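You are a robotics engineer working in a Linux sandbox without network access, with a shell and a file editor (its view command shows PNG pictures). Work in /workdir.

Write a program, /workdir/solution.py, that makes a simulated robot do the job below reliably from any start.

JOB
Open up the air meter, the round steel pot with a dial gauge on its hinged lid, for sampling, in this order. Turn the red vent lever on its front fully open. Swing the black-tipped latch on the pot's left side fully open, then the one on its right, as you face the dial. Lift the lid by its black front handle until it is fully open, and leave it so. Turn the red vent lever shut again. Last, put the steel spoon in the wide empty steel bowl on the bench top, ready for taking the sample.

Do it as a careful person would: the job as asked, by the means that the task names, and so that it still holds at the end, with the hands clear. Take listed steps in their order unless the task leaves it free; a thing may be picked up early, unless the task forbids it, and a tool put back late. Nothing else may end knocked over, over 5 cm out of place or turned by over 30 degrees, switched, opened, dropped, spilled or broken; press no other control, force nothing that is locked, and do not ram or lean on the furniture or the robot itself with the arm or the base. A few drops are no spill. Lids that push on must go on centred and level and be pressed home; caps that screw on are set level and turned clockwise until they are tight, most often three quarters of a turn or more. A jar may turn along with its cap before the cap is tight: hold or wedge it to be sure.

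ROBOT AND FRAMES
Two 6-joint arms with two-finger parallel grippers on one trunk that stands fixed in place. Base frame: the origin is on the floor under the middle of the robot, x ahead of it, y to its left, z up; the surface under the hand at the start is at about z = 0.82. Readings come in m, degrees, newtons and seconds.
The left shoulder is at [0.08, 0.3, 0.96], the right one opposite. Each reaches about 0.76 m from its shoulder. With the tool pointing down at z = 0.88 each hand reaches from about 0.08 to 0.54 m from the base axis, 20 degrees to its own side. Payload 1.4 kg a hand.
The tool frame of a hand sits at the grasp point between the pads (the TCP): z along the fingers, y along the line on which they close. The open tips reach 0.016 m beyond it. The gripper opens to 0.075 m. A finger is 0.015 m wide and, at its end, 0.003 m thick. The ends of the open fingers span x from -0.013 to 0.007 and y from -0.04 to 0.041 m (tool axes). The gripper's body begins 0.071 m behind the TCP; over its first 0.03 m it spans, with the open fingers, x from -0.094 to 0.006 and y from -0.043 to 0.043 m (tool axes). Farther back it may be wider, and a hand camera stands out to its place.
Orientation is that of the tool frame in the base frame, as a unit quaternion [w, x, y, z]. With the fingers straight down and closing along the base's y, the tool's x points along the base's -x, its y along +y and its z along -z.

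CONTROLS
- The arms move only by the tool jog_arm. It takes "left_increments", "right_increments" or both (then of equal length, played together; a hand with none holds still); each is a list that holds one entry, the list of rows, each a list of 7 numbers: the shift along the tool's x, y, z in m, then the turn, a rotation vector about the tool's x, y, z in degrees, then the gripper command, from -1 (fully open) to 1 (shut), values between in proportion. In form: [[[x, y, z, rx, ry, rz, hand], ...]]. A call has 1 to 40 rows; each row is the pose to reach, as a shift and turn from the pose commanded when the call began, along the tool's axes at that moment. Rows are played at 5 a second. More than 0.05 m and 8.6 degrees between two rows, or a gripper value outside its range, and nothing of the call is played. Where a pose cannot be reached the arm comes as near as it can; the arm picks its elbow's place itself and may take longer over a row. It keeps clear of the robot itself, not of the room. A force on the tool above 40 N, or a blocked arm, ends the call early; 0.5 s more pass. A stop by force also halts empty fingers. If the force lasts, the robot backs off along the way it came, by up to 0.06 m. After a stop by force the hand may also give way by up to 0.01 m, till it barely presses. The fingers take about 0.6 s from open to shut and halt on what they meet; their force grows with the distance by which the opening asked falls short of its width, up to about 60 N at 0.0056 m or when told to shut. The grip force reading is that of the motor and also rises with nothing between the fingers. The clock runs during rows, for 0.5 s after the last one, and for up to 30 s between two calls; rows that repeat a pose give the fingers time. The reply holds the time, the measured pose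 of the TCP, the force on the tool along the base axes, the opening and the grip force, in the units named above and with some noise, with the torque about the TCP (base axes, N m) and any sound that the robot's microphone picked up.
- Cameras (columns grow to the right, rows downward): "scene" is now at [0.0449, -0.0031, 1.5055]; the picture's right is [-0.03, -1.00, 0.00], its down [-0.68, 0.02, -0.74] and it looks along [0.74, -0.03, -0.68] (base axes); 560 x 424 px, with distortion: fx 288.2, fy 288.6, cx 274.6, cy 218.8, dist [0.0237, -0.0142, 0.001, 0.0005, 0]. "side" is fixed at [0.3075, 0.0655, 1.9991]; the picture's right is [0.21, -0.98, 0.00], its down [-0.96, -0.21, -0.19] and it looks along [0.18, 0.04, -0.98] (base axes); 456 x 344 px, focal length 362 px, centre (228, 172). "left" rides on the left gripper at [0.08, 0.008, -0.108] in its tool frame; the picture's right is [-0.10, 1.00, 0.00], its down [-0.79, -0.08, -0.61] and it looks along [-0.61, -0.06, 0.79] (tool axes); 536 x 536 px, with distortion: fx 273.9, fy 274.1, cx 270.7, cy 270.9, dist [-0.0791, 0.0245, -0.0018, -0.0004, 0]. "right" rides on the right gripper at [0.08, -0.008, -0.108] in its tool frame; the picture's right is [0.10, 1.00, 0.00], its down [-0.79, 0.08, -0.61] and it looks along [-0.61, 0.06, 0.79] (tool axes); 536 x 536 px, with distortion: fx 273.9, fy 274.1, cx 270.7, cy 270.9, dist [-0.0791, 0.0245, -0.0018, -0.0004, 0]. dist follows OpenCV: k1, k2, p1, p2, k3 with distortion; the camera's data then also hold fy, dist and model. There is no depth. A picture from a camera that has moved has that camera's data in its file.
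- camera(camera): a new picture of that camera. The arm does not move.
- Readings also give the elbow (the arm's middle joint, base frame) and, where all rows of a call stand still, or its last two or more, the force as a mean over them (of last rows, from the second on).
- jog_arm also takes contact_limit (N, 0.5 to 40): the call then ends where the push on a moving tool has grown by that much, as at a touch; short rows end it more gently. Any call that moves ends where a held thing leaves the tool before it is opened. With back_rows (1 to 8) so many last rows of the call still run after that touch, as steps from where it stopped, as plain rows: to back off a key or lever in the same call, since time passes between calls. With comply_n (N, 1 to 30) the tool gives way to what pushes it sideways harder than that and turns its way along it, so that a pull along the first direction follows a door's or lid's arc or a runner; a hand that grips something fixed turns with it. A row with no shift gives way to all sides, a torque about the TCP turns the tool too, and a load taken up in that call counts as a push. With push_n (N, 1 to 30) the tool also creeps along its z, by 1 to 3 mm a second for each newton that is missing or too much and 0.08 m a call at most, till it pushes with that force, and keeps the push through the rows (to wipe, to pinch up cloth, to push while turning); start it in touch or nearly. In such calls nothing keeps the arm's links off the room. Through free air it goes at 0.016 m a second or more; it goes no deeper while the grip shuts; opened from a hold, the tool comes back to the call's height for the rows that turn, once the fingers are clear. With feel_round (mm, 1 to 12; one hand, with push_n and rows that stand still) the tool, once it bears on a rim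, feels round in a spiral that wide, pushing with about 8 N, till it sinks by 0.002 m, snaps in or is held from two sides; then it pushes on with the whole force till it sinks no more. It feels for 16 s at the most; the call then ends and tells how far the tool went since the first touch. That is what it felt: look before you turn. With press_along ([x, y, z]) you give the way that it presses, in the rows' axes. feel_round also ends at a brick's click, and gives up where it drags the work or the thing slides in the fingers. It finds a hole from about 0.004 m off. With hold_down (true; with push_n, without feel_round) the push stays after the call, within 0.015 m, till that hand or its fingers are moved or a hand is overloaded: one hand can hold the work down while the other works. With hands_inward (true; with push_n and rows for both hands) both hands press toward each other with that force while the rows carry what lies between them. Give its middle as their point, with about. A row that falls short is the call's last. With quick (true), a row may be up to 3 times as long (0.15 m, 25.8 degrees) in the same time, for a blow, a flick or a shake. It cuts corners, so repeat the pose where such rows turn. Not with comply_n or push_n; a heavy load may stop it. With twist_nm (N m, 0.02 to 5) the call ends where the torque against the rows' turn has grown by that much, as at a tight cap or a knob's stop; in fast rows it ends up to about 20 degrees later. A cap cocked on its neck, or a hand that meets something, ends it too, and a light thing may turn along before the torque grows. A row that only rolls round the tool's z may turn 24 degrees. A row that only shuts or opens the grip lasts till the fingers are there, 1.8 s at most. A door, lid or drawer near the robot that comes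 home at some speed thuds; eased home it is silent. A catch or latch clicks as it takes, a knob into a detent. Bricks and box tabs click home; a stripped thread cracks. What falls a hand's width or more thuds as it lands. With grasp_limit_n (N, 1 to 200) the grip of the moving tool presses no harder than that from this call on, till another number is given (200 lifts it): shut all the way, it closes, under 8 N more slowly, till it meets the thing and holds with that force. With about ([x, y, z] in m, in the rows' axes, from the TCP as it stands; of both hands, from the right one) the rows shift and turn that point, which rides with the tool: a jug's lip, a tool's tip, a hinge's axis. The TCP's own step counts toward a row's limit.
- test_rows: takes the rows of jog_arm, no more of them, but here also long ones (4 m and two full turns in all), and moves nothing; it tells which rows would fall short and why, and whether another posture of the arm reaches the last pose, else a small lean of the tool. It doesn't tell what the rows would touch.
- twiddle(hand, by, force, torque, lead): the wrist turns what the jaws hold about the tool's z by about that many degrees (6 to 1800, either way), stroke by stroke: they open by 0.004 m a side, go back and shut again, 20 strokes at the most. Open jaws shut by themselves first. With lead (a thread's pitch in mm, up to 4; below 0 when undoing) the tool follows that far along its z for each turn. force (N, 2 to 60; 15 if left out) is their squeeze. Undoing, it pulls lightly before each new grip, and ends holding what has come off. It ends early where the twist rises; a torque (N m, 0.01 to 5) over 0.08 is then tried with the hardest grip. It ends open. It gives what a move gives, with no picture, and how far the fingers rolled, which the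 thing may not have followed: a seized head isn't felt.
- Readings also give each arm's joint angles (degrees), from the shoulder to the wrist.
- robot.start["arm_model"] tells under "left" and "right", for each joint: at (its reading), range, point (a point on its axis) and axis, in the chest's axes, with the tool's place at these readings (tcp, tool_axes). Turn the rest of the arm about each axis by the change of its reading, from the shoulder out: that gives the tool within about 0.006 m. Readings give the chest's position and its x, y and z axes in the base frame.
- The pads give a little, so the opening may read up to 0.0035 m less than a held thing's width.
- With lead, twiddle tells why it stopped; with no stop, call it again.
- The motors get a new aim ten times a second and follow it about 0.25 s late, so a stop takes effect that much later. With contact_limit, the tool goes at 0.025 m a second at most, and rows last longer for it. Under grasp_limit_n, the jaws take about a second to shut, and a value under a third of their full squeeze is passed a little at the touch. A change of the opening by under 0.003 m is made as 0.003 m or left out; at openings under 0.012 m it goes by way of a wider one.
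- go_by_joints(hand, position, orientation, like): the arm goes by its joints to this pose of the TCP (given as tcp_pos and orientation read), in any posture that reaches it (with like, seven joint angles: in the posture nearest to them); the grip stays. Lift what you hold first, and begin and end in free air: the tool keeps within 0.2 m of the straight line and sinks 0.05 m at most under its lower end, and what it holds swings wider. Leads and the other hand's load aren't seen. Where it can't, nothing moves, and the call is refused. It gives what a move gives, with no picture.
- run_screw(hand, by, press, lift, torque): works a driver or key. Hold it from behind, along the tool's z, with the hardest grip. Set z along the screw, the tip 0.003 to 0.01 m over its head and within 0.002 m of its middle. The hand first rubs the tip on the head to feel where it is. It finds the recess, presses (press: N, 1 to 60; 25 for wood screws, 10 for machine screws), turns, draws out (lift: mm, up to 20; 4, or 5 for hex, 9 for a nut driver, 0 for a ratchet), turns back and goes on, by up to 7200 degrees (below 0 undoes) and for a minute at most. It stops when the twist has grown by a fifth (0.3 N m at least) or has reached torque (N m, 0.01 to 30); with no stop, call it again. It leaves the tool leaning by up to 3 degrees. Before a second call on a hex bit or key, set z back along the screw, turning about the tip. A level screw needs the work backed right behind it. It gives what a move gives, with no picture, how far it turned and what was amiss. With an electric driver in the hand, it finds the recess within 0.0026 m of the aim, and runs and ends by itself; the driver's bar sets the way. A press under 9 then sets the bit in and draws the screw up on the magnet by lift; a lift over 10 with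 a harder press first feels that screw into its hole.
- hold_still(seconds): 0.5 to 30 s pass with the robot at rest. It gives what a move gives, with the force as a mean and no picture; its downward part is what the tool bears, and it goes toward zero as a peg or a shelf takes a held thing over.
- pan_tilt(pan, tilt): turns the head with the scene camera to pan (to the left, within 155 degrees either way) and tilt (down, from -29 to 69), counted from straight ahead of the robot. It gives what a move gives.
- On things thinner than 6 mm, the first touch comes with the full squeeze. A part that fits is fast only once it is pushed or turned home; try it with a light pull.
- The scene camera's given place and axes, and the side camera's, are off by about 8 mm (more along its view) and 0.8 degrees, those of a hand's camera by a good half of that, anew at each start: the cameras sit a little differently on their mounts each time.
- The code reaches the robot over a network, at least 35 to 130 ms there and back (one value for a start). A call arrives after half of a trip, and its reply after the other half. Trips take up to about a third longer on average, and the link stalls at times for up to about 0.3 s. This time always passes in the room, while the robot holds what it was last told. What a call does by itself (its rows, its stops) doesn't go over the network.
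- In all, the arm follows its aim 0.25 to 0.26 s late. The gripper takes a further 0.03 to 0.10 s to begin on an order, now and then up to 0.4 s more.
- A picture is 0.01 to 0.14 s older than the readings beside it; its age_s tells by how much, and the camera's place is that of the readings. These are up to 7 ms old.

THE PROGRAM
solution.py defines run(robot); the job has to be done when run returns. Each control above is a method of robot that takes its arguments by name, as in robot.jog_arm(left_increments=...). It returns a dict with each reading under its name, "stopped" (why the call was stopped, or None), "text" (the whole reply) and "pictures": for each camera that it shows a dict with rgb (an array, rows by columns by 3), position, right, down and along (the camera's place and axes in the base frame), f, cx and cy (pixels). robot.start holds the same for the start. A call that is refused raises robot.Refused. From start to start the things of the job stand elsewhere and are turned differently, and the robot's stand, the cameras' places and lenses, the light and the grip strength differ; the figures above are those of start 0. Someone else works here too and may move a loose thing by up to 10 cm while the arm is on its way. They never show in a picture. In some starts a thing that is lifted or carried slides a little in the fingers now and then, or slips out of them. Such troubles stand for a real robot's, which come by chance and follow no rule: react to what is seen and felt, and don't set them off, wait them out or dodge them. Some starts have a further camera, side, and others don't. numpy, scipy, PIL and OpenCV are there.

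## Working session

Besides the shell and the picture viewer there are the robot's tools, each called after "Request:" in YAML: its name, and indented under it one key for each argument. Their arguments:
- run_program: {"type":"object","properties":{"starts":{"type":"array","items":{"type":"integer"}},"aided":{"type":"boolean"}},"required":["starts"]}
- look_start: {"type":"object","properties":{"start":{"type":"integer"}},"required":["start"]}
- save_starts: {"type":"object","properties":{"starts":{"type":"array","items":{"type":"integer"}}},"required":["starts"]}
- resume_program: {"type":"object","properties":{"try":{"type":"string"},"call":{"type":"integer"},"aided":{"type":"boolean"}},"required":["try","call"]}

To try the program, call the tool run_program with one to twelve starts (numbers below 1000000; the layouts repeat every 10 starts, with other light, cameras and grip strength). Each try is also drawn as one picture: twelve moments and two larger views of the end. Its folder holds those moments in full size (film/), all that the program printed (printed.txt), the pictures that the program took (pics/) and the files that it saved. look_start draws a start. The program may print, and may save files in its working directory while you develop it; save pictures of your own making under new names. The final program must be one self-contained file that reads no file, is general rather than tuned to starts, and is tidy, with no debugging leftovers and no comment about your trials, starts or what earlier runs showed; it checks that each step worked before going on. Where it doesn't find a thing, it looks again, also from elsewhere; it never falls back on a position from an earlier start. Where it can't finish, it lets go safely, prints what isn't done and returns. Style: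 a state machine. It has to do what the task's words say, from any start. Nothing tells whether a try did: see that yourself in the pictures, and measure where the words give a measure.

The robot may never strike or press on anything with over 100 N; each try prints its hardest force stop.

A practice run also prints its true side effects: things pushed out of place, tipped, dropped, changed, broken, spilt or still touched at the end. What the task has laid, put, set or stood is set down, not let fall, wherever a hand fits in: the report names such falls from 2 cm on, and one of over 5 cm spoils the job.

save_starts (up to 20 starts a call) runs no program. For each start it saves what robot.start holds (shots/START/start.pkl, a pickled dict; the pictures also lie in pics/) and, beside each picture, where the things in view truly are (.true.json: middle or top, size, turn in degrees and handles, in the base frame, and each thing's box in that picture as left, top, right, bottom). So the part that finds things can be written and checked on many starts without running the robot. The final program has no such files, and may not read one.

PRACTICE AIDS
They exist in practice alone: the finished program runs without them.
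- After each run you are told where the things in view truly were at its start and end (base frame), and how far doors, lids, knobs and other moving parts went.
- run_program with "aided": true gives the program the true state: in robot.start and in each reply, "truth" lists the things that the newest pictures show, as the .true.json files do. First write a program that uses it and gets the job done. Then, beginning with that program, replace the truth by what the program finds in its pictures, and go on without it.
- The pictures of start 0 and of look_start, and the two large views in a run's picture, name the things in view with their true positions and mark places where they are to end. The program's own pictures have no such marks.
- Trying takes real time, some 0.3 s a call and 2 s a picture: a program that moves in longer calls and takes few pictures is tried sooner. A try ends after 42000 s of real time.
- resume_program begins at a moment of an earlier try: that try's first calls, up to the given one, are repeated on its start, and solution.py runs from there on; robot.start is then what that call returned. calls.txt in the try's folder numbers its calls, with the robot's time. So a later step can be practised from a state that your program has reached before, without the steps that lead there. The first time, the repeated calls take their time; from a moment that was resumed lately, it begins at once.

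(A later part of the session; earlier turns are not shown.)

View /workdir/tmp/m.png

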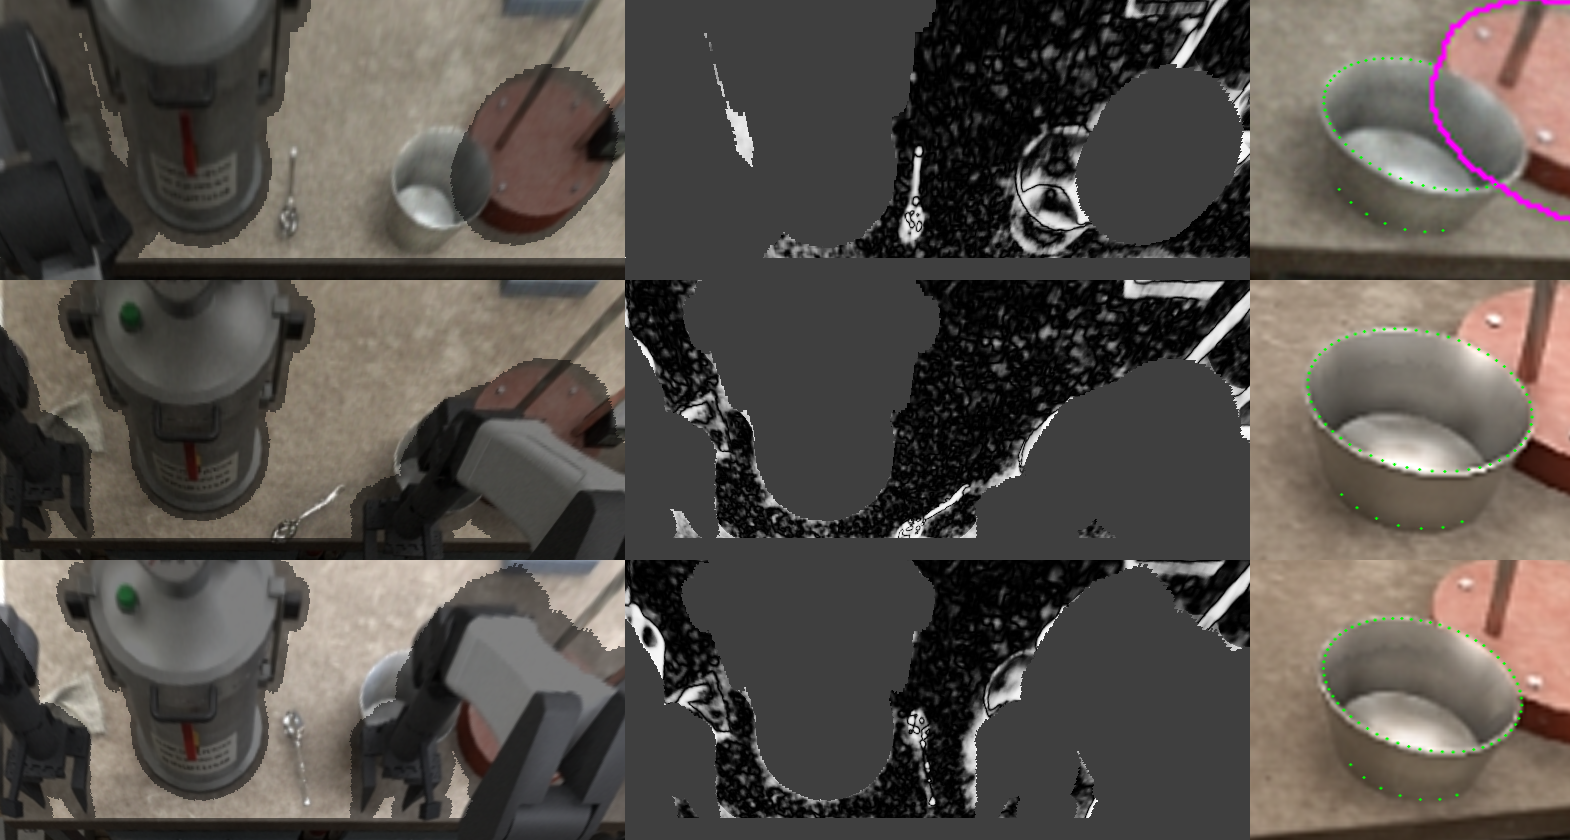

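```bash
cd /workdir && ls && ls src dev runs tmp && wc -l src/*.py && cat dev/build.sh dev/sol_dev.py dev/wrap.py
```

```text
__pycache__
core.py
dev
pics
runs
shots
solution.py
src
start0
tmp
dev:
__pycache__
ba.py
build.sh
crop.py
d1.py
d2.py
d3.py
d4.py
d5.py
dump.py
explore.py
explore2.py
fake.py
fit0.py
grip_fit.py
k0.py
kin.py
mont.py
rb.py
replay.py
show.sh
sol_dev.py
stiff.py
t_loose.py
t_meter.py
tab.py
top.py
util.py
vis.py
wrap.py

runs:
002_start0
003_start0
004_start0
005_start0
006_start0
007_start3
008_start0

src:
a_geometry.py
b_solids.py
c_things.py
d_kinematics.py
e_vision.py
f_loose.py
g_control.py
h_plans.py
j_job.py

tmp:
D.pkl
P.pkl
S.pkl
V.pkl
a.txt
fit0.pkl
m.png
m2.png
res.pkl
   88 src/a_geometry.py
  131 src/b_solids.py
  102 src/c_things.py
   89 src/d_kinematics.py
  255 src/e_vision.py
   75 src/f_loose.py
  289 src/g_control.py
  106 src/h_plans.py
  120 src/j_job.py
 1255 total
#!/bin/bash
cd /workdir; cat src/*.py > core.py
import sys
sys.path.insert(0,'/workdir/dev')
from wrap import run
"""dev wrapper: logs every call and key perception results"""
import sys, pickle, time, traceback
sys.path.insert(0,'/workdir')
import numpy as np, core
np.set_printoptions(precision=3,suppress=True,linewidth=220)
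import builtins
_out=None
def print(*a):
    global _out
    _out=_out or open('trace.txt','w'); builtins.print(*a,file=_out,flush=True)
    if a and not str(a[0]).startswith((' ','#')): builtins.print(*a)
core.print=print
class Spy:
    def __init__(s,r): s._r=r; s.start=r.start; s.Refused=r.Refused; s.log=[]; s.world=None
    def __getattr__(s,name):
        def call(**kw):
            try: d=getattr(s._r,name)(**kw)
            except s.Refused as e:
                s.log.append((name,kw,str(e))); print(f'#{len(s.log)} {name} REFUSED {e}'); raise
            s.log.append((name,kw,d)); st=[f.name for f in traceback.extract_stack() if f.filename.endswith('core.py')]
            st=[f for f in st if f not in('run','play','pass_postures','work','sweep','follow')][-1:]
            o=f'#{len(s.log)} {"/".join(st)}'
            h=kw.get('hand') or next((k[:-11] for k in kw if k.endswith('_increments')),None)
            if h and s.world:
                a=s.world.arms[h]; old=s.world.readings; s.world.readings=d; R=a.reading(); T=a.tool(); s.world.readings=old
                C=a.command@core.from_twist(np.array(kw[h+'_increments'][0][-1][:6])) if name=='jog_arm' else a.command
                B=s.world.calibration.bench()[:3,:3].T
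                f=lambda v:'['+' '.join('%.0f'%x for x in v)+']'
                o+=f" {h[0]} t{d['time']} p{f(T[:3,3]*1000)} e{f(B@(R-C)[:3,3]*1000)} r{f(B@core.to_twist(R@np.linalg.inv(C))[3:])} F{f(B@d[h+'_wrist_force'])} gap{d[h+'_finger_gap']*1000:.1f}/{d[h+'_grip_force']:.0f}"
            if d.get('truth'): o+=' T '+' '.join(f"{t['now']}" if 'now' in t else f"{t['name'][-5:]}={t['centre']}/{t['yaw']}/{t['tilt']}" for t in d['truth'] if t['name'].split('meter ')[-1] in WATCH)
            if d.get('stopped'): o+=' STOP '+d['stopped']
            ex={k:v for k,v in d.items() if not k.startswith(('left_','right_','chest','head','stop','text','time','truth','pictures','taken','left joints','right joints'))}
            print(o,ex or '')
            return d
        return call
WATCH=['petcock','left clamp','right clamp','lid']
def trace(owner,name,fmt):
    f=getattr(owner,name,None)
    if f is None: return
    def g(*a,**k):
        t=time.process_time(); r=f(*a,**k); o=fmt(r,*a)
        if o: print(f'   {name} {o} ({time.process_time()-t:.1f}s)')
        return r
    setattr(owner,name,g)
tw=lambda T:f'{(core.to_twist(T)[:3]*1000).round(1)} {core.to_twist(T)[3:].round(1)}'
trace(core,'refind_meter',lambda r,v,a,p,g,*_:f'{r[0].score:.2f} {p} {a[p]}->{r[1]} {tw(r[0].sight@np.linalg.inv(g))}')
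trace(core,'search_meter',lambda r,*a:f'{r.score:.2f}')
trace(core,'fit_fingers',lambda r,v,h,g:f'{r.score:.2f} {tw(r.sight@np.linalg.inv(g))}')
trace(core,'choose_way',lambda r,w,p,hd,g,arms:len(arms)==1 and f'{p} {r.arm.hand} {r.number} {r.arm.postures(r.tool(w.angles[p])).round()} {r.arm.postures(r.tool(g)).round()}')
trace(core.Calibration,'update',lambda r,c,h,rd,m,f:f'{c.state[:4].round(4)} {c.errors(h).round(1)} left {tw(np.linalg.inv(m)@f.sight@c.tool(h,rd))}')
STATES=[n for n in vars(core.Job) if n.startswith(('find_','open_v','open_le','open_r','open_lid','shut_','take_spoon','lay_','check_'))]
class P(pickle.Pickler):
    def persistent_id(s,o): return 'robot' if isinstance(o,Spy) else None
def snapping(name):
    f=getattr(core.Job,name)
    def g(job):
        n=len(job.robot.log); print(f' == {name} after {n}')
        with open(f'snap_{name}_{n}.pkl','wb') as o: P(o).dump(job)
        return f(job)
    g.__name__=name; setattr(core.Job,name,g)
for n in STATES: snapping(n)
def load_snap(path,robot):
    u=pickle.Unpickler(open(path,'rb')); u.persistent_load=lambda i:robot; old=u.load()
    job=core.Job(robot)
    for a,b in [(old,job),(old.world,job.world)]+list(zip(old.arms,job.arms)):
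        for k,v in vars(b).items():
            if k not in vars(a): setattr(a,k,v)
    return old
def run(robot,body=None,snap=None,state=None):
    spy=Spy(robot)
    try:
        if snap:
            import os; spy.start,log=pickle.load(open(os.path.dirname(snap)+'/log.pkl','rb')); n=int(snap[:-4].split('_')[-1]); spy.log=log[:n]
            job=load_snap(snap,spy); state=state or os.path.basename(snap)[5:].rsplit('_',1)[0]
        else: job=core.Job(spy)
        spy.world=job.world
        if state: job.find_meter=getattr(job,state)
        body(job) if body else job.run()
    finally:
        pickle.dump((spy.start,spy.log),open('log.pkl','wb'))
```

```bash
cd /workdir && cat src/a_geometry.py src/b_solids.py src/c_things.py
```

```text
"""Open the air meter for sampling, then lay the spoon in the steel bowl.

Places are given in the bench frame: its origin lies on the bench top under the middle of the pot,
x points away from a person who faces the dial, y to that person's left, z up. Poses are 4 x 4
matrices, lengths are in metres and angles in degrees.
"""
import itertools
from collections import Counter, namedtuple

import cv2
import numpy as np
from numpy.linalg import inv, norm
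from scipy.spatial.transform import Rotation

X, Y, Z = range(3)


class Setback(Exception):
    """A step did not work, and may be tried again."""


# ---------------------------------------------------------------- geometry

def unit(v):
    v = np.asarray(v, float)
    return v / np.maximum(norm(v, axis=-1, keepdims=True), 1e-12)


def pose(position=(0, 0, 0), axes=np.eye(3)):
    matrix = np.eye(4)
    matrix[:3, :3], matrix[:3, 3] = axes, position
    return matrix


def shift(x=0.0, y=0.0, z=0.0):
    """Translation; arrays give a stack of poses."""
    offset = np.stack(np.broadcast_arrays(x, y, z), -1)
    matrix = np.tile(np.eye(4), offset.shape[:-1] + (1, 1))
    matrix[..., :3, 3] = offset
    return matrix


def spin(axis, angle):
    """Rotation about a coordinate axis; an array gives a stack of poses."""
    angle = np.radians(angle)
    i, j = (axis + 1) % 3, (axis + 2) % 3
    matrix = np.tile(np.eye(4), np.shape(angle) + (1, 1))
    matrix[..., i, i] = matrix[..., j, j] = np.cos(angle)
    matrix[..., j, i] = np.sin(angle)
    matrix[..., i, j] = -np.sin(angle)
    return matrix


def from_twist(twist):
    """Pose from a shift and a rotation vector."""
    return pose(twist[:3], Rotation.from_rotvec(twist[3:], degrees=True).as_matrix())


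def to_twist(matrix):
    turn = Rotation.from_matrix(matrix[..., :3, :3]).as_rotvec(degrees=True)
    return np.concatenate([matrix[..., :3, 3], turn], -1)


def apply(matrix, points):
    """Points (n x 3) moved by a pose, or by each of a stack of poses."""
    points = np.asarray(points, float)
    if matrix.ndim == 2:
        return points @ matrix[:3, :3].T + matrix[:3, 3]
    return points @ np.swapaxes(matrix[..., :3, :3], -1, -2) + matrix[..., None, :3, 3]


def aim(yaw, pitch, roll=0.0):
    """Tool attitude: fingers toward yaw and pitched down; at roll 0 the camera hangs below."""
    return spin(Z, yaw) @ spin(Y, 90 + np.asarray(pitch)) @ spin(Z, roll)


def line(start, end, step, turn_step=5.0):
    """Evenly spaced poses that lead from start (left out) to end."""
    twist = to_twist(inv(start) @ end)
    count = int(max(norm(twist[:3]) / step, norm(twist[3:]) / turn_step)) + 1
    return np.array([start @ from_twist(twist * (k + 1) / count) for k in range(count)])


def grid(*ranges):
    """All combinations of the given values, as one flat array for each range."""
    return [values.ravel() for values in np.meshgrid(*ranges, indexing="ij")]


# ---------------------------------------------------------------- solids
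# Solids serve both to keep the arms clear and to find things by their outlines. An outline is an
# array with one row for each sample: point, tangent, outward direction, shade, weight.

POINT, TANGENT, OUTWARD, SHADE, WEIGHT = slice(0, 3), slice(3, 6), slice(6, 9), 9, 10
ANY, DARK, BRIGHT, RED, GREEN = range(5)


def outline_rows(points, tangent, outward, shade, weight):
    rows = np.zeros((len(points), 11))
    rows[:, POINT], rows[:, TANGENT], rows[:, OUTWARD] = points, tangent, outward
    rows[:, SHADE], rows[:, WEIGHT] = shade, weight
    return rows[rows[:, WEIGHT] > 0]


def straight_edge(start, end, count, outward, shade, weight):
    points = np.linspace(start, end, count + 2)[1:-1]
    return outline_rows(points, unit(end - start), outward, shade, weight)


class Box:
    def __init__(self, corner, opposite, frame=np.eye(4), shade=ANY, weight=0.0):
        self.frame = frame @ pose(np.add(corner, opposite) / 2)
        self.half = np.abs(np.subtract(opposite, corner)) / 2
        self.shade, self.weight = shade, weight

    def distance(self, points):
        beyond = np.abs((points - self.frame[:3, 3]) @ self.frame[:3, :3]) - self.half
        return norm(np.maximum(beyond, 0), axis=-1) + np.minimum(beyond.max(-1), 0)

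    def corners(self):
        return apply(self.frame, self.half * list(itertools.product((-1, 1), repeat=3)))

    def outline(self, eye):
        eye, axes = apply(inv(self.frame), eye), self.frame[:3, :3].T
        for i, a, b in itertools.product(range(3), (-1, 1), (-1, 1)):
            j, k = (i + 1) % 3, (i + 2) % 3
            if (a * eye[j] > self.half[j]) != (b * eye[k] > self.half[k]):
                middle = self.frame[:3, 3] + a * self.half[j] * axes[j] + b * self.half[k] * axes[k]
                reach = self.half[i] * axes[i]
                count = int(np.clip(self.half[i] / 0.0022, 2, 14))
                yield straight_edge(middle - reach, middle + reach, count,
                                    a * axes[j] + b * axes[k], self.shade, self.weight)


class Cone:
    """A cylinder or cut cone. samples: counts for the first rim, each side and the second rim."""

    def __init__(self, start, end, radii, frame=np.eye(4), shade=ANY, weight=0.0, samples=(0, 0, 0)):
        self.ends = apply(frame, [start, end])
        self.radii = np.broadcast_to(radii, 2)
        self.length = norm(self.ends[1] - self.ends[0])
        self.axis = unit(self.ends[1] - self.ends[0])
        self.slope = (self.radii[1] - self.radii[0]) / self.length
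        self.shade, self.weight, self.samples = shade, weight, samples

    def _beyond(self, points):
        """How far points lie outside the side wall, and their height along the axis."""
        offset = points - self.ends[0]
        height = offset @ self.axis
        radius = np.sqrt(np.maximum((offset ** 2).sum(-1) - height ** 2, 0))
        wall = np.interp(height, (0, self.length), self.radii)
        return (radius - wall) / np.hypot(1, self.slope), height

    def distance(self, points):
        side, height = self._beyond(points)
        end = np.abs(height - self.length / 2) - self.length / 2
        return np.hypot(np.maximum(side, 0), np.maximum(end, 0)) + np.minimum(np.maximum(side, end), 0)

    def corners(self):
        across = unit(np.cross(self.axis, (1, 2, 3)))
        ring = Rotation.from_rotvec(np.outer(range(0, 360, 15), self.axis), degrees=True).apply(across)
        return np.vstack([end + radius * ring for end, radius in zip(self.ends, self.radii)])

    def outline(self, eye):
        height = (eye - self.ends[0]) @ self.axis
        toward = eye - self.ends[0] - height * self.axis
        plane = np.array([unit(toward), np.cross(self.axis, unit(toward))])
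        grazing = (self.radii[0] + self.slope * height) / max(norm(toward), 1e-6)
        for side in (-1, 1) if abs(grazing) < 1 else ():
            outward = np.array([grazing, side * np.sqrt(1 - grazing ** 2)]) @ plane
            start, end = self.ends + self.radii[:, None] * outward
            yield straight_edge(start, end, self.samples[1], outward, self.shade, self.weight)
        for end, face_seen in enumerate((height < 0, height > self.length)):
            angles = np.linspace(0, 2 * np.pi, self.samples[2 * end], endpoint=False)
            radial = np.c_[np.cos(angles), np.sin(angles)] @ plane
            side_seen = np.cos(angles) > grazing
            shown = side_seen | face_seen if self.shade == ANY else side_seen != face_seen
            yield outline_rows(self.ends[end] + self.radii[end] * radial, np.cross(self.axis, radial),
                               radial + (2 * end - 1) * self.axis, self.shade, self.weight * shown)


class Cup(Cone):
    """A thin-walled cone that is open at its second end."""

    def distance(self, points):
        side, height = self._beyond(points)
        return np.hypot(side, np.maximum(height - self.length, 0)) - 0.001


class Drawing:
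    """Strokes (start, end, samples) without a body; seen from the eye, their shade lies to the left."""

    def __init__(self, strokes, shade):
        self.strokes, self.shade = strokes, shade

    def distance(self, points):
        return np.ones(points.shape[:-1])

    def corners(self):
        return np.array([start for start, _, _ in self.strokes])

    def outline(self, eye):
        for start, end, count in self.strokes:
            outward = unit(np.cross(start - eye, end - start))
            yield straight_edge(start, end, count, outward, self.shade, 1.0)


def distance(solids, points):
    return np.min([solid.distance(points) for solid in solids], axis=0)


def visible_outline(solids, eye, others=()):
    """The samples of the solids' outlines that neither they nor the others hide from the eye."""
    rows = np.vstack([part for solid in solids for part in solid.outline(eye)])
    to_eye = eye - rows[:, POINT]
    along = np.minimum(np.cumsum(np.geomspace(0.003, 0.02, 26))[:, None], norm(to_eye, axis=1))
    probes = rows[:, POINT] + along[..., None] * unit(to_eye)
    return rows[distance([*solids, *others], probes).min(0) > -0.0003]


# ---------------------------------------------------------------- the things of the job

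Hinge = namedtuple("Hinge", "pivot axis sense travel")
HINGES = {
    "vent lever": Hinge((0, 0, 0.135), X, 1, 90),
    "left latch": Hinge((0, 0.118, 0.13), X, -1, 60),
    "right latch": Hinge((0, -0.118, 0.13), X, 1, 60),
    "lid": Hinge((0.133, 0, 0.235), Y, 1, 80),
}
LATCH_SIDES = {"left latch": 1, "right latch": -1}
BUTTON = np.array([-0.04, 0.065, 0.277])
HANDLE_X, HANDLE_Z = -0.158, 0.233
BENCH_HEIGHT, BENCH_FRONT = 0.82, -0.18
BOWL_FOOT, BOWL_RIM, BOWL_FLOOR, BOWL_HEIGHT = 0.067, 0.0875, 0.006, 0.081
# The spoon as it lies, from the handle's end to the head's tip: x, half its width, its height.
SPOON = np.array([(-94.5, 3, 3), (-90, 5.5, 3), (-75, 6.2, 3), (-50, 5.8, 5), (-26, 4, 8.5), (0, 2.3, 13),
                  (24, 2.3, 16.5), (33, 2.5, 14), (39, 13, 13), (48, 18, 13), (60, 19.5, 13), (75, 17, 13),
                  (88, 10.5, 13), (94.5, 2, 13)]) / 1000
SPOON_NECK = 0.033


def swing(part, angle):
    """How a hinged part is moved from its shut place at this angle."""
    hinge = HINGES[part]
    return pose(hinge.pivot) @ spin(hinge.axis, hinge.sense * np.asarray(angle)) @ inv(pose(hinge.pivot))


def grip_solids(part, angle):
    """The piece of a hinged part that a hand takes."""
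    frame = swing(part, angle)
    if part == "vent lever":
        return [Box((-0.147, -0.0073, 0.132), (-0.141, 0.0073, 0.2105), frame, RED, 1.5)]
    if part in LATCH_SIDES:
        side = LATCH_SIDES[part]
        return [Box((-0.007, side * 0.1365, 0.217), (0.007, side * 0.158, 0.239), frame, DARK, 1.5)]
    bar = Cone((HANDLE_X, -0.032, HANDLE_Z), (HANDLE_X, 0.032, HANDLE_Z), 0.006, frame, DARK, 1, (0, 12, 0))
    return [bar] + [Cone((-0.15, y, HANDLE_Z), (-0.12, y, HANDLE_Z), 0.006, frame, DARK, 1, (0, 6, 0))
                    for y in (-0.04, 0.04)]


def body_solids(part, angle):
    """The rest of a hinged part."""
    frame = swing(part, angle)
    if part == "vent lever":
        return [Cone((-0.14, 0, 0.135), (-0.11, 0, 0.135), 0.011)]
    if part in LATCH_SIDES:
        side = LATCH_SIDES[part]
        return [Box((-0.011, side * 0.129, 0.126), (0.011, side * 0.135, 0.247), frame, ANY, 0.7),
                Box((-0.011, side * 0.115, 0.247), (0.011, side * 0.135, 0.252), frame)]
    return [
        Cone((0, 0, 0.221), (0, 0, 0.2455), 0.1245, frame, ANY, 0.5, (0, 3, 64)),  # rim
        Cone((0, 0, 0.245), (0, 0, 0.275), (0.11, 0.04), frame),  # dome
        Cone((0, 0, 0.275), (0, 0, 0.371), 0.04, frame, ANY, 0.5, (0, 6, 20)),  # air chamber
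        Cone((-0.055, 0, 0.345), (-0.035, 0, 0.345), 0.0453, frame, ANY, 0.7, (32, 2, 0)),  # gauge
        Cone(BUTTON - (0, 0, 0.004), BUTTON + (0, 0, 0.002), 0.0103, frame, GREEN, 1.5, (14, 2, 14)),
        Cone((0.04, -0.06, 0.26), (0.04, -0.06, 0.385), 0.022, frame),  # pump
        Cone((0.04, -0.06, 0.365), (-0.06, -0.06, 0.418), 0.007, frame),  # pump lever
        Cone((-0.06, -0.06, 0.418), (-0.15, -0.06, 0.466), 0.012, frame, DARK, 1, (10, 8, 10)),
    ]


def pot_solids():
    arc = np.linspace(-0.732, 0.732, 15)
    rim = np.c_[-0.1105 * np.cos(arc), 0.1105 * np.sin(arc), np.zeros(15)]
    label = np.vstack([rim + (0, 0, 0.111), rim[::-1] + (0, 0, 0.041)])
    strokes = [(a, b, 1 if a[Z] == b[Z] else 6) for a, b in zip(label, np.roll(label, -1, axis=0))]
    return [Cone((0, 0, 0), (0, 0, 0.012), 0.1245, weight=0.5, samples=(48, 1, 48)),
            Cone((0, 0, 0.012), (0, 0, 0.2105), 0.1095, weight=0.5, samples=(0, 16, 0)),
            Cone((0, 0, 0.2105), (0, 0, 0.221), 0.1245, weight=0.5, samples=(64, 1, 0)),
            Drawing(strokes, BRIGHT)]


def meter_solids(angles, taken=None):
    """The whole meter with its parts at these angles, but for the grip of the part that is taken."""
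    solids = pot_solids()
    for part, angle in angles.items():
        solids += body_solids(part, angle) + (grip_solids(part, angle) if part != taken else [])
    return solids


def bowl_solid(centre):
    return Cup((0, 0, BOWL_FLOOR / 2), (0, 0, BOWL_HEIGHT), (BOWL_FOOT, BOWL_RIM), pose(centre), ANY, 1, (24, 6, 60))


def spoon_drawing():
    corners = np.vstack([SPOON, SPOON[::-1] * (1, -1, 1)])
    return Drawing([(a, b, int(norm(a - b) / 0.005) + 1) for a, b in zip(corners, np.roll(corners, -1, axis=0))], ANY)


def spoon_spheres(frame):
    x = np.linspace(-0.09, 0.082, 12)
    half_width, height = (np.interp(x, SPOON[:, X], SPOON[:, column]) for column in (Y, Z))
    return np.c_[apply(frame, np.c_[x, 0 * x, height]), np.maximum(half_width, 0.005)]


BENCH = Box((BENCH_FRONT, -2, -0.25), (0.65, 0.4, 0))
LOOSE_THINGS = Box((BENCH_FRONT - 0.02, -2, 0), (0.65, 0.4, BOWL_HEIGHT + 0.005))  # wherever they may be
HAMMER_STAND = [Cone((0, -0.65, 0), (0, -0.65, 0.045), 0.122),
                Box((-0.012, -0.8, 0), (0.012, -0.563, 0.7)),
                Box((-0.12, -0.75, 0.38), (0.06, -0.55, 0.7))]
```

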